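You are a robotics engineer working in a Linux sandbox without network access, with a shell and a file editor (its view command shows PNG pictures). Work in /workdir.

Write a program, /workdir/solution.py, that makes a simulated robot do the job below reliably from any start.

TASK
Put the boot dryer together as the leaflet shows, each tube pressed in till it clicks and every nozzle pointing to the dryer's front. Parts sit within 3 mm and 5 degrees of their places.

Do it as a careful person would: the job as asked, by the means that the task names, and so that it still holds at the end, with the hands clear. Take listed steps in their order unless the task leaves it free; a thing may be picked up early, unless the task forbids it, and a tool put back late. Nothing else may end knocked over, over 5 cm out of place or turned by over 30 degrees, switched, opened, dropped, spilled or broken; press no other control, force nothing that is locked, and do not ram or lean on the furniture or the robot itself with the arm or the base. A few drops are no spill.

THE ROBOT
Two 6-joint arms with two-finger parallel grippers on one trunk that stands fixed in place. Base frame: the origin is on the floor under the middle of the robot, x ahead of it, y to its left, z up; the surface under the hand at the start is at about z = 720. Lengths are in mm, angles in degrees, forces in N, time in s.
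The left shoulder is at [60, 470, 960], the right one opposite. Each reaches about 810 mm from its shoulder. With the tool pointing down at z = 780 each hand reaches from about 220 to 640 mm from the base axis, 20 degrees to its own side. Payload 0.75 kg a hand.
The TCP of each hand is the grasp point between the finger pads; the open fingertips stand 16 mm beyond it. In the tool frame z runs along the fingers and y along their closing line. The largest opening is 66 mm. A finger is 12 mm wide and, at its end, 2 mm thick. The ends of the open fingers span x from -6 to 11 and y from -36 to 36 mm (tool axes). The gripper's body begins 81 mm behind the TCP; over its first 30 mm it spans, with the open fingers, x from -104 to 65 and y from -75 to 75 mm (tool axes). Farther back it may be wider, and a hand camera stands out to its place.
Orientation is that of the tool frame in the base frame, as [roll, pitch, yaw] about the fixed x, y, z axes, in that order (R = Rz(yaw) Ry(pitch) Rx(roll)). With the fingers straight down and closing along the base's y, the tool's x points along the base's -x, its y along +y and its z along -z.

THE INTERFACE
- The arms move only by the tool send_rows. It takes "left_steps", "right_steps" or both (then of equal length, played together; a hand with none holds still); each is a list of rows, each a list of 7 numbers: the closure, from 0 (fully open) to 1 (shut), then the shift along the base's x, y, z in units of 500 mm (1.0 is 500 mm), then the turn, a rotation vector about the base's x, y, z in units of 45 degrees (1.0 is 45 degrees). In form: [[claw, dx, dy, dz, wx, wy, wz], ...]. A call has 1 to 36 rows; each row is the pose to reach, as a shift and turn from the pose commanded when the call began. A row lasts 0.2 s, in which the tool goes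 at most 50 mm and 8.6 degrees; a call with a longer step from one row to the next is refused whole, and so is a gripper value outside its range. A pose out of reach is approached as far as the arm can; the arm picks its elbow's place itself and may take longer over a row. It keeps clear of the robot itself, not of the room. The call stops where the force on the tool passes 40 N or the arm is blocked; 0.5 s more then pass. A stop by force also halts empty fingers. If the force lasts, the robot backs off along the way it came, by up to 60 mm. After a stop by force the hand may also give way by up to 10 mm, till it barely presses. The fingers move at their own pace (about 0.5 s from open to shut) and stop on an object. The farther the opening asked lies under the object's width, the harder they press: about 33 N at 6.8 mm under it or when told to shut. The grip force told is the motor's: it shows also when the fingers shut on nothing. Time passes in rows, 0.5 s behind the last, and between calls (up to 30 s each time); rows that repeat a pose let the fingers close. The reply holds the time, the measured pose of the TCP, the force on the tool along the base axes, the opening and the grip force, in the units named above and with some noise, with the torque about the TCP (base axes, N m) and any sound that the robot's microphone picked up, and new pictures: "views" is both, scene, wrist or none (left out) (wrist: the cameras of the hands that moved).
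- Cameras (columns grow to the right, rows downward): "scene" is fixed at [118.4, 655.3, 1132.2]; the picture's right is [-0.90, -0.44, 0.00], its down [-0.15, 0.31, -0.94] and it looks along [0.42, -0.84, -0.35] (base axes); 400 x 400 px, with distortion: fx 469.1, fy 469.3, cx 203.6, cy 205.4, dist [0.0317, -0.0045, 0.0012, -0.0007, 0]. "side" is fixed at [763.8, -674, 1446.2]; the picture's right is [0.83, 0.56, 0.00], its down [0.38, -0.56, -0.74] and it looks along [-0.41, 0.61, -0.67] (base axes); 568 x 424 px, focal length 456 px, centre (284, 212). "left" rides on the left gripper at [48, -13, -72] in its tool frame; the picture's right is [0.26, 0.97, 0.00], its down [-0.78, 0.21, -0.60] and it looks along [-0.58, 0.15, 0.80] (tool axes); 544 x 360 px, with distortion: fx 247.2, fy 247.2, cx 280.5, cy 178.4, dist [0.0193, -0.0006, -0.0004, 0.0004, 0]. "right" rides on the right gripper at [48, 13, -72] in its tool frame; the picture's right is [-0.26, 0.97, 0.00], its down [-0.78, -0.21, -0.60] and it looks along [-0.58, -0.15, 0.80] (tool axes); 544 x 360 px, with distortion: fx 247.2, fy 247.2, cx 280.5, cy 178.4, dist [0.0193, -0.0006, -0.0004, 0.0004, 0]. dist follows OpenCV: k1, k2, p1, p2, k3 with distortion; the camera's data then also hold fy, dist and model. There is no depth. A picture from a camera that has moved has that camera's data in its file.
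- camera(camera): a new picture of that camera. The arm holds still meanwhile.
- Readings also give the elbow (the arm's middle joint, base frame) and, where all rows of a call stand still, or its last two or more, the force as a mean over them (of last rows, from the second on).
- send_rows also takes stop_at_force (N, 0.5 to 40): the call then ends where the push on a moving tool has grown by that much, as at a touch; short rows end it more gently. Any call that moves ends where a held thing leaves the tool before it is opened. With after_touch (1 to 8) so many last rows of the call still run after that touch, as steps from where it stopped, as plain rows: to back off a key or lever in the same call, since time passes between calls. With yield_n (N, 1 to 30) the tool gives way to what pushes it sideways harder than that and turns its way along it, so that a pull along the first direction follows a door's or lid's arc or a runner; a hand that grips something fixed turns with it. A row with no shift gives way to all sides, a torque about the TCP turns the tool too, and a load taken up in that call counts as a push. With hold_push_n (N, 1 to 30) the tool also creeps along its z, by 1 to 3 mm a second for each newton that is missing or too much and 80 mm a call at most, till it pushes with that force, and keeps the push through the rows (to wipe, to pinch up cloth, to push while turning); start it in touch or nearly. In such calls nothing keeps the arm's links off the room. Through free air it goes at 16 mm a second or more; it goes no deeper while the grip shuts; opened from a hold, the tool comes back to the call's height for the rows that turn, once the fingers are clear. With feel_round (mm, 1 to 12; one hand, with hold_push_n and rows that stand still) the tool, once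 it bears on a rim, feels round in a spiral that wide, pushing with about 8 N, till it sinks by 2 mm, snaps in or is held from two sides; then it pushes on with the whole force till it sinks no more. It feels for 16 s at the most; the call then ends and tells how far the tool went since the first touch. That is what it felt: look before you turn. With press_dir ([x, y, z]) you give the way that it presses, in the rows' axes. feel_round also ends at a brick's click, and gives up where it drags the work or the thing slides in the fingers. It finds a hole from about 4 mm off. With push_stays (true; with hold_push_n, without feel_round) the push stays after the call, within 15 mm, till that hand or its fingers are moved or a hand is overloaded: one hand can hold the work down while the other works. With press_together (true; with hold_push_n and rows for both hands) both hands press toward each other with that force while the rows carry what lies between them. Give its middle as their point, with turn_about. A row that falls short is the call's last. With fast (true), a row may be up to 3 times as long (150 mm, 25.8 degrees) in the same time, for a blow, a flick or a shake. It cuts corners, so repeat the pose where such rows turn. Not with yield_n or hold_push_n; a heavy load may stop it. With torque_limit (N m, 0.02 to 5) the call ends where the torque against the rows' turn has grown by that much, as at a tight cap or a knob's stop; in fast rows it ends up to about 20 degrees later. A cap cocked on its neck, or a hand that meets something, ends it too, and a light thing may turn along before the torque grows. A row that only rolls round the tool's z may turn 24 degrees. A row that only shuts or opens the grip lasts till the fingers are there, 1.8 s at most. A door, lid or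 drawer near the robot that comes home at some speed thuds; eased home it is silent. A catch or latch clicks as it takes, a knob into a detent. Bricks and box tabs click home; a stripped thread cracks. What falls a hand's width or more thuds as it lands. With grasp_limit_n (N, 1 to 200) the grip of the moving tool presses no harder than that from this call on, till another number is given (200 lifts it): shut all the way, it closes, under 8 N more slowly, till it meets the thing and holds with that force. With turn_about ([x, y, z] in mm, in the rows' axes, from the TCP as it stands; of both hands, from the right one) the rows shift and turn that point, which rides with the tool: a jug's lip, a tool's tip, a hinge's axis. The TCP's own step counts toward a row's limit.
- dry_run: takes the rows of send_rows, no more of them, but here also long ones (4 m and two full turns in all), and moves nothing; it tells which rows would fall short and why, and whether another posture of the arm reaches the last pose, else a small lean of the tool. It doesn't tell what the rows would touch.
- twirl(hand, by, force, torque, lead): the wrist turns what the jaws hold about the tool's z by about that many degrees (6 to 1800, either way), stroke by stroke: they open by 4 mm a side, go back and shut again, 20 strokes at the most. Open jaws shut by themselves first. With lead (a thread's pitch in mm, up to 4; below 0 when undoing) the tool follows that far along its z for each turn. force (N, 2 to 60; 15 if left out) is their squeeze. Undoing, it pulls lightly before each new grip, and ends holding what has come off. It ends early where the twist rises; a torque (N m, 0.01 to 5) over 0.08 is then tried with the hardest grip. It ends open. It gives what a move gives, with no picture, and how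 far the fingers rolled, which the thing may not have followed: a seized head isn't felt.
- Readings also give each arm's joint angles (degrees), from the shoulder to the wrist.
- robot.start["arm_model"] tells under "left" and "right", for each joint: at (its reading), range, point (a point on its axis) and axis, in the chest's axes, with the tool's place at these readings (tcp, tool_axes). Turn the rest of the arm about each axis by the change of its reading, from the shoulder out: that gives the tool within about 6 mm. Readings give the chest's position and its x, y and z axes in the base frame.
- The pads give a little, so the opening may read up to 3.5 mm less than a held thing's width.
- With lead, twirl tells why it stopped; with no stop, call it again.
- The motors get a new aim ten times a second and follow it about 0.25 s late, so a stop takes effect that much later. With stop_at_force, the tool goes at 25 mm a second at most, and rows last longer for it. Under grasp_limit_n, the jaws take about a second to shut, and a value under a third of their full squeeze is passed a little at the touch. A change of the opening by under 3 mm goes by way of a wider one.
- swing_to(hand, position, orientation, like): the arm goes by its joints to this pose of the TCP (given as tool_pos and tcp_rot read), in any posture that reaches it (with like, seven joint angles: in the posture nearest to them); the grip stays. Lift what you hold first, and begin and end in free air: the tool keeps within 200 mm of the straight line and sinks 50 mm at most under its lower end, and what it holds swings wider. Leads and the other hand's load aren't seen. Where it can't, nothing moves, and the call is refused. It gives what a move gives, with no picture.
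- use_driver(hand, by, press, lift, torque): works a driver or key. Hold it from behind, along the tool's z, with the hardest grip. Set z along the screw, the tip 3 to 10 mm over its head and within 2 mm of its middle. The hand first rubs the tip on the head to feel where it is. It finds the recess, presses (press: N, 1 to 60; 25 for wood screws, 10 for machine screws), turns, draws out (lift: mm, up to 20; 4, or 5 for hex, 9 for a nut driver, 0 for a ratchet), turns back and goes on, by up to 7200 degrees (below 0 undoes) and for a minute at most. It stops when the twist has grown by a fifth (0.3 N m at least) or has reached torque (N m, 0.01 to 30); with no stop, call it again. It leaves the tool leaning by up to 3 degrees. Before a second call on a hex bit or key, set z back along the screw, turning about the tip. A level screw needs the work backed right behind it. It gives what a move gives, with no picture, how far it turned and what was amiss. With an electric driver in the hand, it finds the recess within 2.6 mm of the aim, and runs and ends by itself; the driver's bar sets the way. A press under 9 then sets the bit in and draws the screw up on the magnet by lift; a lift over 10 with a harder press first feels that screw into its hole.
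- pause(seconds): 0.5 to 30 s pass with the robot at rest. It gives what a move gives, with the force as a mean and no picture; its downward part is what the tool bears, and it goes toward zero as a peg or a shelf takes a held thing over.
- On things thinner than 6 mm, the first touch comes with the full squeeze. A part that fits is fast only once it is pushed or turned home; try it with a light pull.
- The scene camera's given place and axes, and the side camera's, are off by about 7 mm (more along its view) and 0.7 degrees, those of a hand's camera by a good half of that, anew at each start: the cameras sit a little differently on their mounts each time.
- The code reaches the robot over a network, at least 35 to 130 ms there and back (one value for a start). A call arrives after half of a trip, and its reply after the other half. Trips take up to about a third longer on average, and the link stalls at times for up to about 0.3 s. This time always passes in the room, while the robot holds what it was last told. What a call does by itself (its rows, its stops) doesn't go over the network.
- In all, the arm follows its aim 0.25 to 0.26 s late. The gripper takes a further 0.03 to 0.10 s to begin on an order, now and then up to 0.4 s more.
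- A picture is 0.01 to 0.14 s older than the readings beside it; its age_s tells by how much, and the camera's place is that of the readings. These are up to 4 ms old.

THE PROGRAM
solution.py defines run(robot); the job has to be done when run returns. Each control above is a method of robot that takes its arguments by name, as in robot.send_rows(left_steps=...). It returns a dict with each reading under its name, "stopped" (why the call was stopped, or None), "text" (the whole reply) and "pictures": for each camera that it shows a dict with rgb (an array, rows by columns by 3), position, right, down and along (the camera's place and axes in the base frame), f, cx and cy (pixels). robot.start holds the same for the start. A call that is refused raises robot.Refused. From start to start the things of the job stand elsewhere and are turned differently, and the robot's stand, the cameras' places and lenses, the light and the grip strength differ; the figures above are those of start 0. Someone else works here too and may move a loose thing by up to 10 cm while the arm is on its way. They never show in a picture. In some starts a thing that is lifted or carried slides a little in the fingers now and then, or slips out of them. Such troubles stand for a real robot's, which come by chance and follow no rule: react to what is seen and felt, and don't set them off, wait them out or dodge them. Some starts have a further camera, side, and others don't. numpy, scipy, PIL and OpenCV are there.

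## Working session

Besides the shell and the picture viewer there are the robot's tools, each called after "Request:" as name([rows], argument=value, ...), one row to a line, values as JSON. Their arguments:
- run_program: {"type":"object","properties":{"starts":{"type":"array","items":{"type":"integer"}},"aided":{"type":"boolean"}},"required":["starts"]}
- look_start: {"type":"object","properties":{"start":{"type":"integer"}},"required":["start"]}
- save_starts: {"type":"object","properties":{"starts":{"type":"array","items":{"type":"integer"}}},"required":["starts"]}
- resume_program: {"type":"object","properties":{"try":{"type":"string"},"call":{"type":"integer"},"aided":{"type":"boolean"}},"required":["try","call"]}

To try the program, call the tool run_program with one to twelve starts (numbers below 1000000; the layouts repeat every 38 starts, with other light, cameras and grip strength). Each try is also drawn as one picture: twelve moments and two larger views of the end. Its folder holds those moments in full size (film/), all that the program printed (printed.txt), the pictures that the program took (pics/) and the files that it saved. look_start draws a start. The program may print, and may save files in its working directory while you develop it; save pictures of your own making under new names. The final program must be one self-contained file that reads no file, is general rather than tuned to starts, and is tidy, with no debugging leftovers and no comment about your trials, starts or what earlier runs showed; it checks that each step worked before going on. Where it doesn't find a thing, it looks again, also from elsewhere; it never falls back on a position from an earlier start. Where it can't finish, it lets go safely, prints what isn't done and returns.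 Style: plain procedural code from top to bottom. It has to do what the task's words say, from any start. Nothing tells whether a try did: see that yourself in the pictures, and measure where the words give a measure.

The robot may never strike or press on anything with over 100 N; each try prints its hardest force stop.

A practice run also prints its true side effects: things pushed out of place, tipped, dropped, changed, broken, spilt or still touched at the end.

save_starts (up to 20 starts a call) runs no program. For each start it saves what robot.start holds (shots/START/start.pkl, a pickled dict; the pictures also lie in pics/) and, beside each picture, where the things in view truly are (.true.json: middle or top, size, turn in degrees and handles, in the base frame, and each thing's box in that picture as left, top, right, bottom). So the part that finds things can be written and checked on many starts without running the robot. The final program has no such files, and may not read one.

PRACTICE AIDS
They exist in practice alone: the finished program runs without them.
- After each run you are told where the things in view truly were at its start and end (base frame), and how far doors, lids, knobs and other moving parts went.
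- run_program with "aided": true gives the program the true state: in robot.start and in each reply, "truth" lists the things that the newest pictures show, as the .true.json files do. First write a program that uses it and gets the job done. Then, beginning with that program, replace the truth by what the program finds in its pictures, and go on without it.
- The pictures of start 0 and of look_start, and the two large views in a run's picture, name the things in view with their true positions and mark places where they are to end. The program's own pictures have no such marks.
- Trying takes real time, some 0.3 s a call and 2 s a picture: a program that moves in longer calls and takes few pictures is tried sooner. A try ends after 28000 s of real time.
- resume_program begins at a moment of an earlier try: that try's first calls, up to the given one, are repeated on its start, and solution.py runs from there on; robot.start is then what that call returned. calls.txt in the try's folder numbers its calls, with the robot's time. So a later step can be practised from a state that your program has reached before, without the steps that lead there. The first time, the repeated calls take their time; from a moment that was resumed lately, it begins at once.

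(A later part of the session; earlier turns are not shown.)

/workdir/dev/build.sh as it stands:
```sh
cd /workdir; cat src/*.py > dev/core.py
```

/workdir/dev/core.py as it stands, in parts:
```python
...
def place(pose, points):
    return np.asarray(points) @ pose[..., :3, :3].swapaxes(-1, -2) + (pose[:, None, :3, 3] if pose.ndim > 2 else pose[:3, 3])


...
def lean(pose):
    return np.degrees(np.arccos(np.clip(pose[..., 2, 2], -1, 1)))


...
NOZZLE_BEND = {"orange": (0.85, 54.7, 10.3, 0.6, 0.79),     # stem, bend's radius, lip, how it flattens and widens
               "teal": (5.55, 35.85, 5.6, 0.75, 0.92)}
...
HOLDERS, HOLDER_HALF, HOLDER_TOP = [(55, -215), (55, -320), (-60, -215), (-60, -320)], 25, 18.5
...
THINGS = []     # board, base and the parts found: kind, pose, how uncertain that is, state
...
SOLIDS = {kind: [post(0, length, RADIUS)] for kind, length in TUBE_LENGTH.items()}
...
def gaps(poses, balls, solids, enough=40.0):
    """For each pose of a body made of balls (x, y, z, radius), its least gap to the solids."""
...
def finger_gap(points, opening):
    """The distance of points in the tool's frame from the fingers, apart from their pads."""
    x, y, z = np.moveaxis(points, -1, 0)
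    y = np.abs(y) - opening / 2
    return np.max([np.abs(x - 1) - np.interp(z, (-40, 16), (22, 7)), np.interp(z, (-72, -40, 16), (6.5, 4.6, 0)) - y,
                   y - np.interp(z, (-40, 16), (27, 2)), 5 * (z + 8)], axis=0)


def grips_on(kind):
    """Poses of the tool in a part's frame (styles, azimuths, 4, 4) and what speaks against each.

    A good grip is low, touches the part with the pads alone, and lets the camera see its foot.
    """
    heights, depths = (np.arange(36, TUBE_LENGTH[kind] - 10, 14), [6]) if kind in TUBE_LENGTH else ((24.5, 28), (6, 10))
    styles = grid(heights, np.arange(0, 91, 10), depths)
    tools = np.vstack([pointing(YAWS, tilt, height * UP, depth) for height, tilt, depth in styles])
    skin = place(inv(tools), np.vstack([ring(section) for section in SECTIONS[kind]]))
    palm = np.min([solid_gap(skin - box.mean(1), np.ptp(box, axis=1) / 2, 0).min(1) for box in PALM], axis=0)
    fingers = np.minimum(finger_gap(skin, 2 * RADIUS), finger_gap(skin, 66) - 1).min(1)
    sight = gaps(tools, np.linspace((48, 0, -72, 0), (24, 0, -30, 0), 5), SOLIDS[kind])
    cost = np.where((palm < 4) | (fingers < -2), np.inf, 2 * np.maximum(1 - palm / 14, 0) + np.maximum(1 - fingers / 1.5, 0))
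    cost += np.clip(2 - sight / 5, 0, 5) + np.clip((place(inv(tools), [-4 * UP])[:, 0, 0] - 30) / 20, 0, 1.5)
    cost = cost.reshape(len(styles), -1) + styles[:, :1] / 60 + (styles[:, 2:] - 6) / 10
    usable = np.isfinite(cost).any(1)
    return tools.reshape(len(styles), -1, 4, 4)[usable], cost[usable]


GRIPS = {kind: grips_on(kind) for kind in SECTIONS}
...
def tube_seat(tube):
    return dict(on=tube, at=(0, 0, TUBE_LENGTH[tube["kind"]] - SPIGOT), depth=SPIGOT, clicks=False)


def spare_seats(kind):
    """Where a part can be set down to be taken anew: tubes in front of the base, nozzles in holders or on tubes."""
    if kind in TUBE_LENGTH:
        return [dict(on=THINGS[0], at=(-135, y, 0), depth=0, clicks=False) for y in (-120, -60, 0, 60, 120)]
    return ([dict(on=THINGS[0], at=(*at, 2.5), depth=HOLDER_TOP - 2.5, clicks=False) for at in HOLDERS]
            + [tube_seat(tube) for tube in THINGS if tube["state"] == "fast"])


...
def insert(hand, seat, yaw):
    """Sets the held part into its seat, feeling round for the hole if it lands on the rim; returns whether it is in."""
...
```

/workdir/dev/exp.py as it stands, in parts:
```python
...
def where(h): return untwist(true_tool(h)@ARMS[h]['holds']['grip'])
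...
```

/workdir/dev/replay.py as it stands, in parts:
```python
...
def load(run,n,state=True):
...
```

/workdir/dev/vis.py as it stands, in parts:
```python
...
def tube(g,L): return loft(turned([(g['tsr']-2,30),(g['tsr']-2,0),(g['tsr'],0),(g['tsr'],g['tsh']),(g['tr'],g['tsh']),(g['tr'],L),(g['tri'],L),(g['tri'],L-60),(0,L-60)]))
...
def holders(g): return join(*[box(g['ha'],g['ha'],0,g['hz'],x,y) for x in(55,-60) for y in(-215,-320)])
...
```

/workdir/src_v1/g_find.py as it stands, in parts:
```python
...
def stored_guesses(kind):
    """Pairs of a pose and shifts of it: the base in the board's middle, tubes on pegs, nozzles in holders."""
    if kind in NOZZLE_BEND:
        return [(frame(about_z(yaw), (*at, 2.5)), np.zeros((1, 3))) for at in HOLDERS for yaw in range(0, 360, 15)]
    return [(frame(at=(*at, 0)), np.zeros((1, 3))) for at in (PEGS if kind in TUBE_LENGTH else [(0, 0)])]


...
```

```bash
cd /workdir; python - <<'E'
p='src/f_plan.py';s=open(p).read()
s=s.replace("np.abs(x - 1) - np.interp(z, (-40, 16), (22, 7))","np.abs(x + 1) - np.interp(z, (-40, 16), (27, 9))")
s=s.replace('''    sight = gaps(tools, np.linspace((48, 0, -72, 0), (24, 0, -30, 0), 5), SOLIDS[kind])
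    cost = np.where((palm < 4) | (fingers < -2), np.inf, 2 * np.maximum(1 - palm / 14, 0) + np.maximum(1 - fingers / 1.5, 0))
''','''    sight = gaps(tools, np.linspace((48, 0, -72, 0), (24, 0, -30, 0), 5), SOLIDS[kind])
    lens = norm(skin - (48, 0, -72), axis=-1).min(1)
    cost = np.where((palm < 4) | (fingers < 0) | (lens < 25), np.inf, 2 * np.maximum(1 - palm / 14, 0) + np.maximum(1 - fingers / 1.5, 0))
''')
s=s.replace('''    return ([dict(on=THINGS[0], at=(*at, 2.5), depth=HOLDER_TOP - 2.5, clicks=False) for at in HOLDERS]
            + [tube_seat(tube) for tube in THINGS if tube["state"] == "fast"])''','''    return [dict(on=THINGS[0], at=(*at, 2), depth=HOLDER_TOP - 2, clicks=False) for at in HOLDERS]''').replace("nozzles in holders or on tubes.","nozzles in holders.")
open(p,'w').write(s)
E
sh dev/build.sh; cat > tools/grips.py <<'E'
import sys;sys.path.insert(0,'/workdir/dev')
from core import *
for kind in NOZZLE_BEND:
    T,C=GRIPS[kind];print(kind,'  ',*[f'{a:3d}' for a in range(0,181,10)])
    for t,c in zip(T,C):
        pad=place(t[0],(3,0,6.));print(f't{180-lean(t[0]):2.0f} h{t[0,2,3]:2.0f}  ',*[f'{x:3.1f}' if np.isfinite(x) else '  .' for x in c[:19]])
E
python tools/grips.py; time python tools/plan_test.py 36 24 17 2 14 0 4 23 18 | grep -v "long\|short"
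```

```text
orange      0  10  20  30  40  50  60  70  80  90 100 110 120 130 140 150 160 170 180
t 0 h30     .   .   .   .   .   .   .   .   .   .   .   .   .   .   .   .   .   . 0.4
t 0 h34     .   .   .   .   .   .   .   .   .   .   .   .   .   .   .   .   .   . 0.8
t10 h31     .   .   .   .   .   .   .   .   .   .   .   .   .   .   .   .   .   . 0.4
t10 h35     .   .   .   .   .   .   .   .   .   .   .   .   .   .   .   .   .   . 0.8
t20 h31     .   .   .   .   .   .   .   .   .   .   .   .   .   .   .   .   . 1.1 0.4
t20 h35     .   .   .   .   .   .   .   .   .   .   .   .   .   .   .   .   . 1.4 0.8
t30 h31     .   .   .   .   .   .   .   .   .   .   .   .   .   .   .   .   . 0.6 0.4
t30 h35   2.2   .   .   .   .   .   .   .   .   .   .   .   .   .   .   .   . 1.0 0.8
t40 h31     .   .   .   .   .   .   .   .   .   .   .   .   .   .   . 1.3 0.9 0.5 0.4
t40 h34   2.2   .   .   .   .   .   .   .   .   .   .   .   .   .   . 1.5 1.4 0.8 0.8
t50 h31     .   .   .   .   .   .   .   .   .   .   .   .   . 1.3 0.9 0.7 0.4 0.4 0.4
t50 h33   1.8   .   .   .   .   .   .   .   .   .   .   . 1.7 1.2 1.3 1.2 0.8 0.8 0.8
t60 h30   1.1   .   .   .   .   .   .   . 0.7 0.6 0.4 0.4 0.4 0.5 0.4 0.4 0.4 0.4 0.4
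t60 h32   1.0   .   .   .   .   .   . 1.3 0.8 0.8 0.8 0.8 0.8 0.8 0.8 0.8 0.8 0.8 0.8
t70 h29   0.4 0.4 0.4 0.4 0.4 0.4 0.4 0.4 0.4 0.4 0.4 0.4 0.4 0.4 0.4 0.4 0.4 0.4 0.4
t70 h31   0.8 0.8 0.8 0.8 0.8 0.8 0.8 0.8 0.8 0.8 0.8 0.8 0.8 0.8 0.8 0.8 0.8 0.8 0.8
t80 h28   0.5 0.5 0.5 0.5 0.5 0.5 0.5 0.5 0.5 0.5 0.5 0.5 0.5 0.5 0.5 0.5 0.5 0.5 0.5
t80 h29   0.9 0.9 0.9 0.9 0.9 0.9 0.9 0.9 0.9 0.9 0.9 0.9 0.9 0.9 0.9 0.9 0.9 0.9 0.9
t90 h28   0.5 0.5 0.5 0.5 0.5 0.5 0.5 0.5 0.5 0.5 0.5 0.5 0.5 0.5 0.5 0.5 0.5 0.5 0.5
t90 h28   0.9 0.9 0.9 0.9 0.9 0.9 0.9 0.9 0.9 0.9 0.9 0.9 0.9 0.9 0.9 0.9 0.9 0.9 0.9
t 0 h34     .   .   .   .   .   .   .   .   .   .   .   .   .   .   .   .   .   . 0.5
t 0 h38     .   .   .   .   .   .   .   .   .   .   .   .   .   .   .   .   .   . 0.9
t10 h34     .   .   .   .   .   .   .   .   .   .   .   .   .   .   .   .   .   . 0.5
t10 h38     .   .   .   .   .   .   .   .   .   .   .   .   .   .   .   .   .   . 0.9
t20 h35     .   .   .   .   .   .   .   .   .   .   .   .   .   .   .   .   . 1.3 0.5
t20 h38     .   .   .   .   .   .   .   .   .   .   .   .   .   .   .   .   . 1.6 0.9
t30 h35     .   .   .   .   .   .   .   .   .   .   .   .   .   .   .   .   . 0.9 0.5
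t30 h38   1.8   .   .   .   .   .   .   .   .   .   .   .   .   .   .   .   . 1.4 0.9
t40 h35     .   .   .   .   .   .   .   .   .   .   .   .   .   .   .   . 1.1 0.8 0.5
t40 h38   1.8   .   .   .   .   .   .   .   .   .   .   .   .   .   .   . 1.7 1.4 0.9
t50 h34   1.7   .   .   .   .   .   .   .   .   .   .   .   .   . 1.1 1.3 1.0 0.5 0.5
t50 h37   1.5   .   .   .   .   .   .   .   .   .   .   .   .   . 1.7 1.7 1.1 0.9 0.9
t60 h34   1.0   .   .   .   .   .   .   .   .   . 1.1 1.0 0.6 1.0 1.1 0.5 0.5 0.5 0.5
t60 h36   0.9   .   .   .   .   .   .   .   . 1.4 1.1 1.3 0.9 0.9 1.0 0.9 0.9 0.9 0.9
t70 h33   0.6 0.6 0.6 0.6 0.6 0.6 0.6 0.6 0.6 0.6 0.6 0.6 0.6 0.6 0.6 0.6 0.6 0.6 0.6
t70 h34   1.0 1.0 1.0 1.1 1.0 1.0 1.0 1.0 1.0 1.0 1.0 1.0 1.0 1.0 1.0 1.0 1.0 1.0 1.0
t80 h32   0.7 0.7 0.7 0.7 0.7 0.7 0.7 0.7 0.7 0.7 0.7 0.7 0.7 0.7 0.7 0.7 0.7 0.7 0.7
t80 h33   1.1 1.1 1.1 1.1 1.1 1.1 1.1 1.1 1.1 1.1 1.1 1.1 1.1 1.1 1.1 1.1 1.1 1.1 1.1
t90 h31   0.7 0.7 0.7 0.7 0.7 0.7 0.7 0.7 0.7 0.7 0.7 0.7 0.7 0.7 0.7 0.7 0.7 0.7 0.7
t90 h31   1.1 1.1 1.1 1.1 1.1 1.1 1.1 1.1 1.1 1.1 1.1 1.1 1.1 1.1 1.1 1.1 1.1 1.1 1.1
teal      0  10  20  30  40  50  60  70  80  90 100 110 120 130 140 150 160 170 180
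t 0 h30   3.9   .   .   .   .   .   .   .   .   .   .   .   .   .   .   .   .   . 0.6
t 0 h34   4.0   .   .   .   .   .   .   .   .   .   .   .   .   .   .   .   .   . 0.8
t10 h31   2.8   .   .   .   .   .   .   .   .   .   .   .   .   .   .   .   .   . 0.4
t10 h35   2.9   .   .   .   .   .   .   .   .   .   .   .   .   .   .   .   .   . 0.8
t20 h31   1.2   .   .   .   .   .   .   .   .   .   .   .   .   .   .   .   .   . 0.4
t20 h35   1.8   .   .   .   .   .   .   .   .   .   .   .   .   .   .   .   .   . 0.8
t30 h31   0.4   .   .   .   .   .   .   .   .   .   .   .   .   .   .   .   . 1.0 0.4
t30 h35   0.8   .   .   .   .   .   .   .   .   .   .   .   .   .   .   .   . 1.3 0.8
t40 h31   0.4   .   .   .   .   .   .   .   .   .   .   .   .   .   .   . 1.2 0.5 0.4
t40 h34   0.8   .   .   .   .   .   .   .   .   .   .   .   .   .   .   . 1.8 1.0 0.8
t50 h31   0.4   .   .   .   .   .   .   .   .   .   .   .   .   . 1.2 1.2 0.7 0.4 0.4
t50 h33   0.8   .   .   .   .   .   .   .   .   .   .   .   .   . 1.7 1.1 1.1 0.8 0.8
t60 h30   0.4   .   .   .   .   .   .   .   .   . 1.2 0.9 0.4 0.5 0.4 0.6 0.4 0.4 0.4
t60 h32   0.8   .   .   .   .   .   .   .   .   . 1.2 1.1 0.8 0.8 0.8 0.8 0.8 0.8 0.8
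t70 h29   0.4 0.4 0.9 0.4 1.1 0.7 1.0 0.4 0.4 0.4 0.4 0.4 0.4 0.4 0.4 0.4 0.4 0.4 0.4
t70 h31   0.8 1.0 0.8 0.9 0.8 0.8 0.9 0.8 0.8 0.8 0.8 0.8 0.8 0.8 0.8 0.8 0.8 0.8 0.8
t80 h28   0.5 0.5 0.5 0.5 0.5 0.5 0.5 0.5 0.5 0.5 0.5 0.5 0.5 0.5 0.5 0.5 0.5 0.5 0.5
t80 h29   0.9 0.9 0.9 0.9 0.9 0.9 0.9 0.9 0.9 0.9 0.9 0.9 0.9 0.9 0.9 0.9 0.9 0.9 0.9
t90 h28   0.5 0.5 0.5 0.5 0.5 0.5 0.5 0.5 0.5 0.5 0.5 0.5 0.5 0.5 0.5 0.5 0.5 0.5 0.5
t90 h28   0.9 0.9 0.9 0.9 0.9 0.9 0.9 0.9 0.9 0.9 0.9 0.9 0.9 0.9 0.9 0.9 0.9 0.9 0.9
t 0 h34   3.7   .   .   .   .   .   .   .   .   .   .   .   .   .   .   .   .   . 0.5
t 0 h38   4.3   .   .   .   .   .   .   .   .   .   .   .   .   .   .   .   .   . 0.9
t10 h34   2.6   .   .   .   .   .   .   .   .   .   .   .   .   .   .   .   .   . 0.5
t10 h38   3.6   .   .   .   .   .   .   .   .   .   .   .   .   .   .   .   .   . 0.9
t20 h35   1.7   .   .   .   .   .   .   .   .   .   .   .   .   .   .   .   .   . 0.5
t20 h38   2.2   .   .   .   .   .   .   .   .   .   .   .   .   .   .   .   .   . 0.9
t30 h35   0.5   .   .   .   .   .   .   .   .   .   .   .   .   .   .   .   . 1.4 0.5
t30 h38   0.9   .   .   .   .   .   .   .   .   .   .   .   .   .   .   .   . 1.7 0.9
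t40 h35   0.5   .   .   .   .   .   .   .   .   .   .   .   .   .   .   . 1.4 1.1 0.5
t40 h38   0.9   .   .   .   .   .   .   .   .   .   .   .   .   .   .   .   . 1.4 0.9
t50 h34   0.5   .   .   .   .   .   .   .   .   .   .   .   .   .   .   . 0.9 0.8 0.5
t50 h37   0.9   .   .   .   .   .   .   .   .   .   .   .   .   .   .   . 0.9 0.9 0.9
t60 h34   0.5   .   .   .   .   .   .   .   .   .   .   .   . 1.0 1.0 0.8 0.5 0.5 0.5
t60 h36   0.9   .   .   .   .   .   .   .   .   .   . 1.7 1.5 1.3 0.9 0.9 0.9 0.9 0.9
t70 h33   0.6   .   .   .   .   .   .   . 0.9 0.6 0.6 0.6 0.6 0.6 0.6 0.6 0.6 0.6 0.6
t70 h34   1.0   .   . 2.0 2.0   .   . 1.7 1.0 1.0 1.0 1.0 1.0 1.0 1.0 1.0 1.0 1.0 1.0
t80 h32   0.7 0.7 0.7 0.7 0.7 0.7 0.7 0.7 0.7 0.7 0.7 0.7 0.7 0.7 0.7 0.7 0.7 0.7 0.7
t80 h33   1.1 1.1 1.1 1.1 1.1 1.1 1.1 1.1 1.1 1.1 1.1 1.1 1.1 1.1 1.1 1.1 1.1 1.1 1.1
t90 h31   0.7 0.7 0.7 0.7 0.7 0.7 0.7 0.7 0.7 0.7 0.7 0.7 0.7 0.7 0.7 0.7 0.7 0.7 0.7
t90 h31   1.1 1.1 1.1 1.1 1.1 1.1 1.1 1.1 1.1 1.1 1.1 1.1 1.1 1.1 1.1 1.1 1.1 1.1 1.1
(370, -130) 36
    orange  6.4 r h  31 t 30 rel   0 | [ -60. -320.] az  60 q 151,  31 c 13 -> [ 42.1  75.  197.9] yaw 0 az   0 q  74,  65 c 23
    orange  5.0 r h  32 t  0 rel 180 | [  55. -215.] az-145 q 113,  40 c 14 -> [ 42.1 -75.  197.9] yaw 0 az 180 q  85,  78 c 24
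    teal    2.0 r h  31 t 40 rel   0 | [  55. -320.] az -50 q 130,  39 c 12 -> [-39.9  45.  132.9] yaw 0 az   0 q 104,  53 c 23
    teal    7.6 r h  28 t 20 rel 180 | [ -60. -215.] az 155 q 126,  48 c 13 -> [  55. -320.    2.] yaw 90 az -90 q 115,  45 c 16
    teal    0.9 r h  28 t 40 rel   0 | [  55. -320.] az  90 q 113,  57 c 16 -> [-39.9 -45.  132.9] yaw 0 az   0 q 123,  45 c 17
  time 31.697696447372437
(370, -30) 24
    orange 11.6 r h  28 t 20 rel-170 | [ -60. -320.] az-110 q 125,  49 c  8 -> [ 42.1  75.  197.9] yaw 230 az  60 q  40,  75 c 23
    orange  0.4 l h  24 t 70 rel  10 | [42.1 75. ] az-120 q  72,  82 c 23 -> [ 42.1  75.  197.9] yaw 0 az  10 q  83,  73 c 23
    orange INFEASIBLE
    teal    7.3 r h  32 t  0 rel 180 | [  55. -320.] az 130 q 113,  40 c 14 -> [  55. -320.    2.] yaw 80 az-100 q 113,  40 c 17
    teal    0.8 r h  28 t 40 rel   0 | [  55. -320.] az  80 q 122,  44 c 15 -> [-39.9  45.  132.9] yaw 0 az   0 q  76,  63 c 19
    teal    1.6 r h  28 t 30 rel   0 | [ -60. -215.] az -25 q 129,  37 c 13 -> [-39.9 -45.  132.9] yaw 0 az   0 q  97,  54 c 16
  time 36.44619011878967
(370, 70) 17
    orange 16.4 r h  32 t  0 rel 180 | [ -60. -320.] az-120 q 125,  34 c 14 -> [ -60. -320.    2.] yaw 10 az-170 q 125,  34 c 17
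    orange  6.9 r h  30 t 60 rel 100 | [ -60. -320.] az 110 q 126,  64 c 15 -> [ 42.1  75.  197.9] yaw 0 az 100 q  37,  56 c 11
    orange 12.4 r h  28 t 20 rel 170 | [  55. -215.] az-155 q  59,  85 c 13 -> [ 42.1 -75.  197.9] yaw 240 az  50 q  61,  65 c 23
    orange  0.4 r h  24 t 60 rel 110 | [ 42.1 -75. ] az -10 q  67,  73 c 23 -> [ 42.1 -75.  197.9] yaw 0 az 110 q  73,  67 c 23
    teal    6.9 r h  31 t 40 rel   0 | [  55. -320.] az -50 q 102,  58 c 12 -> [-39.9  45.  132.9] yaw 30 az  30 q  61,  49 c 23
    teal    0.4 l h  24 t 50 rel   0 | [-39.9  45. ] az  30 q  93,  78 c 23 -> [-39.9  45.  132.9] yaw 0 az   0 q 114,  53 c 23
    teal    7.1 r h  28 t 30 rel 180 | [ -60. -215.] az 155 q  97,  62 c 13 -> [  55. -320.    2.] yaw 90 az -90 q  85,  73 c 16
    teal    0.9 r h  28 t 40 rel   0 | [  55. -320.] az  90 q 114,  43 c 16 -> [-39.9 -45.  132.9] yaw 0 az   0 q  72,  64 c 17
  time 45.22515034675598
(420, -80) 2
    orange  6.0 r h  31 t 40 rel   0 | [ -60. -320.] az  60 q 145,  37 c 14 -> [ 42.1  75.  197.9] yaw 0 az   0 q  56,  66 c 23
    orange 11.2 r h  32 t 20 rel-170 | [  55. -215.] az-135 q  75,  77 c 13 -> [ 42.1 -75.  197.9] yaw 230 az  60 q  84,  59 c 23
    orange  0.4 r h  24 t 60 rel 110 | [ 42.1 -75. ] az -20 q  94,  66 c 23 -> [ 42.1 -75.  197.9] yaw 0 az 110 q  81,  80 c 23
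    teal    1.4 r h  31 t 40 rel   0 | [  55. -320.] az -50 q 115,  44 c 12 -> [-39.9  45.  132.9] yaw 0 az   0 q  86,  56 c 23
    teal    2.0 r h  28 t 40 rel   0 | [ -60. -215.] az -25 q 133,  40 c 12 -> [-39.9 -45.  132.9] yaw 0 az   0 q 108,  46 c 17
  time 25.957155227661133
(420, 70) 14
    orange  6.5 r h  28 t 70 rel  40 | [ -60. -320.] az 100 q 119,  72 c  9 -> [ 42.1  75.  197.9] yaw 0 az  40 q  57,  22 c 24
    orange INFEASIBLE
    teal    6.5 r h  28 t 40 rel   0 | [ -60. -215.] az -25 q 103,  53 c 12 -> [-39.9  45.  132.9] yaw 40 az  40 q  58,  42 c 22
    teal    0.4 l h  24 t 50 rel   0 | [-39.9  45. ] az  40 q  80,  84 c 23 -> [-39.9  45.  132.9] yaw 0 az   0 q 110,  49 c 23
    teal    7.0 r h  24 t 60 rel 140 | [  55. -320.] az  90 q 101,  62 c 16 -> [-39.9 -45.  132.9] yaw 300 az  80 q 100,  28 c 14
    teal    0.5 r h  24 t 70 rel  80 | [-39.9 -45. ] az  20 q  95,  49 c 23 -> [-39.9 -45.  132.9] yaw 0 az  80 q 104,  38 c 18
  time 30.689345836639404
(470, -80) 0
    orange  4.8 r h  28 t 70 rel  30 | [ -60. -320.] az  90 q 111,  78 c  9 -> [ 42.1  75.  197.9] yaw 0 az  30 q  89,  23 c 24
    orange 10.7 r h  32 t 20 rel-170 | [  55. -215.] az-135 q  56,  86 c 13 -> [ 42.1 -75.  197.9] yaw 240 az  70 q  68,  68 c 23
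    orange  0.4 r h  24 t 60 rel 100 | [ 42.1 -75. ] az -20 q  86,  63 c 23 -> [ 42.1 -75.  197.9] yaw 0 az 100 q  76,  74 c 23
    teal    1.3 r h  28 t 40 rel   0 | [ -60. -215.] az -25 q 126,  38 c 12 -> [-39.9  45.  132.9] yaw 0 az   0 q  78,  54 c 19
    teal    1.6 r h  31 t 40 rel   0 | [  55. -320.] az -50 q 104,  45 c 12 -> [-39.9 -45.  132.9] yaw 0 az   0 q 101,  44 c 18
  time 24.002026557922363
(470, 20) 4
    orange  4.5 r h  28 t 70 rel  30 | [ -60. -320.] az  90 q 116,  72 c  9 -> [ 42.1  75.  197.9] yaw 0 az  30 q  59,  27 c 24
    orange INFEASIBLE
    teal    1.5 r h  28 t 60 rel   0 | [ -60. -215.] az -25 q 107,  62 c 12 -> [-39.9  45.  132.9] yaw 0 az   0 q  51,  65 c 23
    teal    6.5 r h  24 t 60 rel 140 | [  55. -320.] az  90 q  88,  68 c 16 -> [-39.9 -45.  132.9] yaw 300 az  80 q  99,  35 c 14
    teal    0.5 r h  24 t 70 rel  70 | [-39.9 -45. ] az  10 q  96,  52 c 23 -> [-39.9 -45.  132.9] yaw 0 az  70 q 108,  37 c 23
  time 23.885820150375366
(520, -80) 23
    orange  2.9 r h  28 t 70 rel  20 | [ -60. -320.] az  80 q 107,  75 c  9 -> [ 42.1  75.  197.9] yaw 0 az  20 q  74,  29 c 24
    orange 11.2 r h  32 t  0 rel 180 | [  55. -215.] az-145 q  65,  64 c 14 -> [ -60. -320.    2.] yaw 90 az -90 q 107,  43 c 18
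    orange  1.1 r h  30 t 60 rel   0 | [ -60. -320.] az  90 q 102,  72 c 17 -> [ 42.1 -75.  197.9] yaw 0 az   0 q  92,  39 c 23
    teal    1.1 r h  28 t 40 rel   0 | [ -60. -215.] az -25 q 117,  37 c 12 -> [-39.9  45.  132.9] yaw 0 az   0 q  69,  54 c 19
    teal    1.6 r h  31 t 40 rel   0 | [  55. -320.] az -50 q  91,  47 c 12 -> [-39.9 -45.  132.9] yaw 0 az   0 q  93,  43 c 18
  time 27.639098405838013
(520, 70) 18
    orange INFEASIBLE
    orange  3.6 r h  28 t 70 rel  20 | [ -60. -320.] az  80 q 112,  66 c  9 -> [ 42.1 -75.  197.9] yaw 0 az  20 q  74,  29 c 24
    teal    6.8 r h  24 t 60 rel 120 | [  55. -320.] az  70 q  90,  51 c 12 -> [-39.9  45.  132.9] yaw 270 az  30 q  54,  31 c 20
    teal    0.5 l h  24 t 80 rel  10 | [-39.9  45. ] az -80 q 104,  63 c 22 -> [-39.9  45.  132.9] yaw 0 az  10 q  96,  69 c 23
    teal    1.7 r h  28 t 60 rel   0 | [ -60. -215.] az -25 q  88,  64 c 12 -> [-39.9 -45.  132.9] yaw 0 az   0 q  60,  58 c 13
  time 24.56030535697937
real	4m33.386s
user	4m32.195s
sys	0m0.503s
```

```bash
cd /workdir; cat > tools/events.py <<'E'
import sys,glob,pickle,numpy as np
for run in sorted(glob.glob(f'runs/{sys.argv[1]}*')):
    seen=[];out=[];lastgrip=None
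    for f in sorted(glob.glob(run+'/st_*.pkl')):
        d=pickle.load(open(f,'rb'))
        if d['board'] is None: continue
        held=[a['holds']['kind'] for a in d['ARMS'].values() if a['holds']]
        for u in d['truth'] or []:
            c=np.array(u['centre'])-d['board'];same=[s for n,s in seen if n==u['name']]
            if not same or min(np.linalg.norm(c-s) for s in same)>8:
                if len(same)>=(1 if 'base' in u['name'] else 2) and not any(k in u['name'] for k in held): out.append(f"{f[-7:-4]} {u['name'].split()[0]} {c.round()} t{u['tilt']:.0f}")
                seen.append((u['name'],c))
    print(run[5:],out[:8])
E
python tools/events.py 013 | cut -c1-420
```

```text
013_start0 ['054 long [ 42. -75. 138.] t0', '093 long [ 42.  75. 138.] t0', '208 short [-43. -43. 104.] t0', '243 short [-42.  47. 104.] t0']
013_start1 ['056 long [ 42. -75. 138.] t0', '094 long [ 42.  75. 138.] t0', '250 short [-40. -45. 104.] t0', '288 short [-40.  45. 104.] t0']
013_start14 ['051 long [ 42. -75. 138.] t0', '089 long [ 42.  75. 138.] t0', '180 long [ 44. -84. 138.] t0', '180 long [ 56.  66. 138.] t0', '180 boot [ 8. -5. 38.] t0', '338 short [-37. -48. 104.] t0', '374 short [-30.  42. 104.] t0']
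013_start16 ['052 long [ 42. -75. 138.] t0', '091 long [ 42.  75. 138.] t0', '247 short [-40. -44. 104.] t0', '285 short [-39.  46. 104.] t0']
013_start17 ['050 long [ 42. -75. 138.] t0', '086 long [ 42.  75. 138.] t0', '127 orange [ 24.  73. 246.] t0', '246 short [-42. -47. 104.] t0', '419 short [-41.  43. 104.] t0']
013_start18 ['053 long [ 42. -75. 138.] t0', '090 long [ 42.  75. 138.] t0', '151 long [ 161. -207.    8.] t90', '153 long [ 176. -207.    8.] t90', '185 orange [-309. -242.   50.] t0', '185 orange [-325.   57.  246.] t0', '185 teal [-300. -332.   42.] t0', '185 teal [-417. -230.   42.] t0']
013_start23 ['051 long [ 42. -75. 138.] t0', '090 long [ 43.  75. 138.] t0', '255 short [-40. -45. 104.] t0', '291 short [-39.  45. 104.] t0']
013_start29 ['053 long [ 42. -75. 138.] t0', '090 long [ 42.  75. 138.] t0', '246 short [-40. -45. 104.] t0', '283 short [-40.  45. 104.] t0']
013_start36 ['050 long [ 42. -75. 138.] t0', '087 long [ 42.  75. 138.] t0', '257 short [-40. -45. 104.] t0', '293 short [-40.  45. 104.] t0']
013_start4 ['056 long [ 42. -75. 138.] t0', '092 long [ 42.  75. 138.] t0', '324 short [-38. -46. 104.] t0', '360 short [-36.  44. 104.] t0']
013_start7 ['144 long [ 42. -75. 138.] t0', '239 long [ 42.  75. 138.] t0', '456 long [ 52.  69. 138.] t0', '478 long [ 38. -71. 300.] t12', '484 long [-249. -440.  336.] t40', '490 long [ 74. -79. 212.] t6', '492 long [ 72. -84. 168.] t3', '494 long [ 73. -81. 154.] t3']
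013_start9 ['053 long [ 42. -75. 138.] t0', '092 long [ 42.  75. 138.] t0', '128 orange [ 19.  77. 246.] t4', '128 long [ 32. -72. 138.] t0', '128 boot [-7.  4. 38.] t0', '217 long [ 32. -73. 172.] t0', '220 long [ 35. -66. 188.] t5', '224 long [-191. -446.  330.] t33']
```

```bash
cd /workdir; ls; wc -l src/*.py; cat src/a_geometry.py src/b_arms.py
```

```text
dev
pics
runs
shots
solution.py
src
src_v0
src_v1
src_v2
start0
tools
v
  214 src/a_geometry.py
  108 src/b_arms.py
  332 src/c_vision.py
   80 src/d_room.py
  120 src/e_motion.py
  128 src/f_plan.py
  204 src/g_find.py
  254 src/h_job.py
 1440 total
"""Puts the boot dryer together in the leaflet's order.

All planning is done in the work board's frame: the origin lies on the mat under the middle of the
dryer's base, x points to the dryer's back, y to the robot's left, z up. Units: mm, degrees, N.
"""
import cv2
import numpy as np
from numpy.linalg import inv, norm
from scipy.spatial.transform import Rotation

# ---------------------------------------------------------------- poses

UP = np.array([0.0, 0.0, 1.0])


def unit(v):
    return v / np.maximum(norm(v, axis=-1, keepdims=True), 1e-9)


def turn(vector):
    return Rotation.from_rotvec(vector, degrees=True).as_matrix()


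def turn_vector(matrix):
    return Rotation.from_matrix(matrix).as_rotvec(degrees=True)


def about(axis, angle):
    cross, angle = np.cross(np.eye(3), axis), np.radians(angle)[..., None, None]
    return np.eye(3) + np.sin(angle) * cross + (1 - np.cos(angle)) * cross @ cross


def about_y(angle):
    return about((0, 1, 0), angle)


def about_z(angle):
    return about(UP, angle)


def frame(rotation=np.eye(3), at=(0, 0, 0)):
    pose = np.zeros(np.broadcast_shapes(rotation.shape[:-2], np.shape(at)[:-1]) + (4, 4))
    pose[..., :3, :3], pose[..., :3, 3], pose[..., 3, 3] = rotation, at, 1
    return pose


def place(pose, points):
    return np.asarray(points) @ pose[..., :3, :3].swapaxes(-1, -2) + (pose[:, None, :3, 3] if pose.ndim > 2 else pose[:3, 3])


def twist(six):
    """The pose for a shift (three numbers) and a turn vector (three more)."""
    return frame(turn(six[3:]), six[:3])


def untwist(pose):
    return np.r_[pose[:3, 3], turn_vector(pose[:3, :3])]


def difference(goal, start):
    """Shift and turn, along the outer axes, that lead from one pose to another."""
    return np.r_[goal[:3, 3] - start[:3, 3], turn_vector(goal[:3, :3] @ start[:3, :3].T)]


def moved(pose, six):
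    return frame(turn(six[3:]) @ pose[:3, :3], pose[:3, 3] + six[:3])


def shifted(pose, by):
    return frame(pose[..., :3, :3], pose[..., :3, 3] + by)


def backed(tool, by):
    return tool @ frame(at=(0, 0, -by))


def heading(vector):
    return np.degrees(np.arctan2(vector[..., 1], vector[..., 0]))


def wrapped(angle):
    return (angle + 180) % 360 - 180


def lean(pose):
    return np.degrees(np.arccos(np.clip(pose[..., 2, 2], -1, 1)))


def spread(*sigmas):
    return np.diag(np.array(sigmas, float) ** 2)


def grid(*axes):
    return np.stack(np.meshgrid(*axes, indexing="ij"), -1).reshape(-1, len(axes))


# ---------------------------------------------------------------- shapes of the things

RADIUS = 18.5                   # of the tubes and of the nozzles' collars
SPIGOT = 17.0                   # length of the narrow end that goes into a socket or a tube
FOOT = [(14, 0), (14.8, 0.8), (14.8, SPIGOT), (RADIUS, SPIGOT)]     # that end's radii and heights
TUBE_LENGTH = {"long": 157.0, "short": 92.0}
NOZZLE_BEND = {"orange": (0.85, 54.7, 10.3, 0.6, 0.79),     # stem, bend's radius, lip, how it flattens and widens
               "teal": (5.55, 35.85, 5.6, 0.75, 0.92)}
BASE_HALF, BASE_TOP, SOCKET_TOP = (84.8, 124.7), 57.1, 74.9
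SOCKETS = {"long": [(42.1, 75), (42.1, -75)], "short": [(-39.9, 45), (-39.9, -45)]}
MAT_MIDDLE, MAT_HALF, MAT_OVER_TABLE = (-29.9, 0), (155.6, 385.6), 11.5
HOLDERS, HOLDER_HALF, HOLDER_TOP = [(55, -215), (55, -320), (-60, -215), (-60, -320)], 25, 18.5
PEGS = [(x, -y) for x, y in HOLDERS]
ROUND = np.array([about_z(a)[:, 0] for a in range(0, 360, 12)])


def loft(rings):
    """A surface through rings of points: corners, four-sided faces, and edges with their two faces."""
    rings = np.array(rings, float)
    points = rings.reshape(-1, 3)
    i = np.arange(len(points)).reshape(rings.shape[:2])
    j, f = np.roll(i, -1, 1), i[:-1]
    faces = np.stack([i[:-1], j[:-1], j[1:], i[1:]], -1).reshape(-1, 4)
    edges = np.vstack([np.stack([i[:-1], i[1:], f, np.roll(f, 1, 1)], -1).reshape(-1, 4),
                       np.stack([i[1:-1], j[1:-1], f[:-1], f[1:]], -1).reshape(-1, 4)])
    corner = points[faces]
    normals = unit(np.cross(corner[:, 2] - corner[:, 0], corner[:, 3] - corner[:, 1]))
    sharp = (normals[edges[:, 2]] * normals[edges[:, 3]]).sum(1) < 0.8
    return dict(points=points, faces=faces, edges=edges, normals=normals, sharp=sharp)


def join(meshes):
    p = np.cumsum([0] + [len(m["points"]) for m in meshes])
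    f = np.cumsum([0] + [len(m["faces"]) for m in meshes])
    whole = {key: np.concatenate([m[key] for m in meshes]) for key in ("points", "normals", "sharp")}
    whole["faces"] = np.vstack([m["faces"] + a for m, a in zip(meshes, p)])
    whole["edges"] = np.vstack([m["edges"] + [a, a, b, b] for m, a, b in zip(meshes, p, f)])
    return whole


def circles(profile, middle=(0, 0)):
    return [ROUND * max(r, 0.01) + [*middle, z] for r, z in profile]


def oblong(a, b, z):
    return np.array([[a, b, z], [-a, b, z], [-a, -b, z], [a, -b, z]])


def block(half, low, high, middle):
    rings = [oblong(0.01, 0.01, low), oblong(*half, low), oblong(*half, high), oblong(0.01, 0.01, high)]
    return loft(np.array(rings) + [*middle, 0])


def base_mesh():
    r = 7.1
    arcs = np.array([[about_z(a + b)[:, 0] for b in np.linspace(0, 90, 5)] for a in (0, 90, 180, 270)])
    profile = [(r, 5.5)] + [(max(r * np.cos(a), 0.01), BASE_TOP - r + r * np.sin(a)) for a in np.linspace(0, np.pi / 2, 5)]
    rings = [(oblong(BASE_HALF[0] - r, BASE_HALF[1] - r, z)[:, None] + arcs * out).reshape(-1, 3) for out, z in profile]
    rings.append(rings[-1] * [1e-4, 1e-4, 1])
    collar = [(23.2, BASE_TOP), (22.9, BASE_TOP), (21, BASE_TOP + 4), (21, SOCKET_TOP), (16.4, SOCKET_TOP),
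              (15.3, SOCKET_TOP - 1.2), (15.3, BASE_TOP)]
    return join([loft(rings)] + [loft(circles(collar, at)) for pair in SOCKETS.values() for at in pair])


def tube_mesh(length):
    return loft(circles([(12, SPIGOT), (12, 0), *FOOT, (RADIUS, length), (16.6, length), (16, length - 0.4),
                         (15.35, length - 1.1), (15.35, SPIGOT), (12, SPIGOT)]))


def round_sections(profile):
    """Cross sections, each as its middle and its two half axes, for pairs of radius and height."""
    return [[(0, 0, z), (r, 0, 0), (0, r, 0)] for r, z in profile]


def tube_sections(length):
    return np.array(round_sections([(14.8, 3)] + [(RADIUS, z) for z in np.linspace(SPIGOT, length, int(length / 13))]))


def nozzle_sections(stem, radius, lip, flatten, widen):
    """The cross sections of a nozzle that stands on its spigot and points along -x."""
    sections = round_sections([(14.8, 3), (RADIUS, 23)])
    sweep = np.radians(75.1)
    length = stem + radius * sweep + lip
    for s in np.r_[0, stem + radius * sweep * np.linspace(0, 1, 9), length]:
        angle = np.clip((s - stem) / radius, 0, sweep)
        across, _, along = about_y(-np.degrees(angle)).T
        middle = radius * across + [-radius, 0, 31.1 + min(s, stem)] + max(0, s - stem - radius * sweep) * along
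        sections.append([middle, (17.3 - 9.1 * (s / length) ** flatten) * across, (0, 17.3 + 3.85 * (s / length) ** widen, 0)])
    return np.array(sections)


def ring(section, scale=1.0):
    return section[0] + scale * ROUND[:, :2] @ section[1:]


def nozzle_mesh(sections):
    step = 0.05 * unit(np.cross(*sections[-1, 1:]))
    mouth = [ring(sections[-1], 0.8), ring(sections[-1], 0.8) + step, ring(sections[-1], 0.001) + step]
    return join([loft(circles([(0, 0), *FOOT, (RADIUS, 31), (0, 31)])), loft([ring(section) for section in sections[2:]] + mouth)])


def finger_rings(opening, back):
    """Both fingers in the tool's frame, from their tips back to z = back."""
    tip = np.array([(7.8, 0, 16), (-1.9, 0, 16), (-1.9, 2, 16), (7.8, 2, 16)])
    knee = np.array([(19, 4, -40), (-21.6, 5.3, -40), (-21.6, 26.3, -40), (19, 26.3, -40)])
    rings = np.array([tip.mean(0) + (tip - tip.mean(0)) * 1e-3, tip, tip + (knee - tip) * (16 - back) / 56])
    rings = rings + [0, opening / 2, 0]
    return rings, (rings * [1, -1, 1])[:, ::-1]


SECTIONS = {kind: tube_sections(length) for kind, length in TUBE_LENGTH.items()}
SECTIONS.update({kind: nozzle_sections(*bend) for kind, bend in NOZZLE_BEND.items()})
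MESH = {kind: tube_mesh(length) for kind, length in TUBE_LENGTH.items()}
MESH.update({kind: nozzle_mesh(SECTIONS[kind]) for kind in NOZZLE_BEND})
MESH["base"] = base_mesh()
MESH["board"] = join([block(MAT_HALF, -0.1, 0, MAT_MIDDLE)]
                     + [block((HOLDER_HALF, HOLDER_HALF), 0, HOLDER_TOP, at) for at in HOLDERS])


# ---------------------------------------------------------------- what is known while the job goes on

SIDE = {"left": -1, "right": 1}
NOW = {}        # the robot, its latest reply, where it stands by the board, the pictures that still hold
ARMS = {}       # for each hand: its calibration, the friction in its joints, what it holds
THINGS = []     # board, base and the parts found: kind, pose, how uncertain that is, state

# ---------------------------------------------------------------- the arms' geometry

UPPER_ARM, FOREARM, HAND, ELBOW_OFFSET = 305.9, 300.0, 200.0, 11.31
JOINT_LOW = np.array([-170, -70, 20, -169, 8, -170])        # the wrist keeps off its straight posture
JOINT_HIGH = np.array([170, 67, 160, 169, 121, 170])
ARM_DOUBT = spread(0.8, 0.8, 0.8, 2.5, 2.5, 2.5, 20, 20, 4, 0.3, 0.3, 1.5, 0.7, 0.7, 0.7, 0.25, 0.25, 0.25)


def other_hand(hand):
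    return "left" if hand == "right" else "right"


def shoulder(hand):
    return np.array([60.0, -470.0 * SIDE[hand], 960.0])


def chain(hand, q):
    """The frames of shoulder, forearm, wrist and tool in the robot's frame, at these joint angles."""
    s, q = SIDE[hand], np.moveaxis(q, -1, 0)
    swivel = frame(about_z(s * q[0]), shoulder(hand))
    forearm = swivel @ frame(about_y(q[1] + ELBOW_OFFSET)) @ frame(about_y(q[2] - ELBOW_OFFSET), UPPER_ARM * UP)
    wrist = forearm @ frame(about_z(s * q[3]), FOREARM * UP)
    return swivel, forearm, wrist, wrist @ frame(about_y(q[4])) @ frame(about_z(s * q[5]), HAND * UP)


def jacobian(hand, q):
    swivel, forearm, wrist, tool = (pose[:3] for pose in chain(hand, q))
    s = SIDE[hand]
    axes = np.array([s * UP, swivel[:, 1], swivel[:, 1], s * wrist[:, 2], wrist[:, 1], s * tool[:, 2]])
    places = np.array([swivel, swivel, forearm, wrist, wrist, wrist])[..., 3]
    return np.vstack([np.radians(np.cross(axes, tool[:, 3] - places)).T, axes.T])


def dead_band(hand, q):
    """How far friction lets each joint trail its aim; at the shoulder that grows with the reach."""
    reach = norm(chain(hand, q)[3][:2, 3] - shoulder(hand)[:2])
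    return np.array([0.11, 0.27 + reach / 1250, 0.2, 0.04, 0.08, 0.0])


def posture(hand, tool):
    """The joint angles for a tool pose in the robot's frame; beyond its reach the elbow is straight."""
    s = SIDE[hand]
    wrist = tool[..., :3, 3] - HAND * tool[..., :3, 2] - shoulder(hand)
    far = norm(wrist, axis=-1)
    slope, upper, lower = np.degrees(np.arccos(np.clip(
        [wrist[..., 2] / far, (UPPER_ARM ** 2 + far ** 2 - FOREARM ** 2) / (2 * UPPER_ARM * far),
         (FOREARM ** 2 + far ** 2 - UPPER_ARM ** 2) / (2 * FOREARM * far)], -1, 1)))
    m = about_y(-slope - lower) @ about_z(-heading(wrist)) @ tool[..., :3, :3]
    return np.stack([s * heading(wrist), slope - upper - ELBOW_OFFSET, lower + upper + ELBOW_OFFSET,
                     s * heading(m[..., 2]), lean(m), s * heading(m[..., 2, :2] * [-1, 1])], -1)


def joint_room(q):
    """How many degrees the joint nearest to a limit has left."""
    return np.minimum(q - JOINT_LOW, JOINT_HIGH - q).min(-1)


def note(reply):
    """Keeps the robot's latest readings and counts the clicks that it has heard."""
    NOW["reply"] = {**NOW["reply"], **reply}
    NOW["clicks"] += "snap" in reply["text"]
    return reply


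def read_tool(hand):
    rotation = Rotation.from_euler("xyz", NOW["reply"][hand + "_tcp_rot"], degrees=True).as_matrix()
    return frame(rotation, NOW["reply"][hand + "_tool_pos"])


def read_joints(hand):
    return posture(hand, read_tool(hand))


def read_opening(hand):
    return NOW["reply"][hand + "_grip_width"]


def arm_foot(hand):
    """The robot's frame over the board, as this arm's calibration has it."""
    return NOW["stand"] @ frame(at=shoulder(hand)) @ twist(ARMS[hand]["error"][6:12]) @ frame(at=-shoulder(hand))


def true_tool(hand, q=None):
    """Where the tool truly is over the board, at these joint readings or at the present ones.

    The calibration has 18 numbers: the joints' offsets, a twist of the shoulder, a twist of the tool.
    """
    error = ARMS[hand]["error"]
    return arm_foot(hand) @ chain(hand, (read_joints(hand) if q is None else q) + error[:6])[3] @ twist(error[12:])


def true_posture(hand, tool):
    """The joint readings at which the tool truly has this pose over the board."""
    error = ARMS[hand]["error"]
    return posture(hand, inv(arm_foot(hand)) @ tool @ inv(twist(error[12:]))) - error[:6]


def set_up_arm(hand):
    ARMS[hand] = dict(error=np.zeros(18), doubt=ARM_DOUBT, looks=0, slack=np.zeros(6), claw=0.0, holds=None,
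                      mount=inv(camera_pose(NOW["reply"]["pictures"][hand])) @ read_tool(hand))
```

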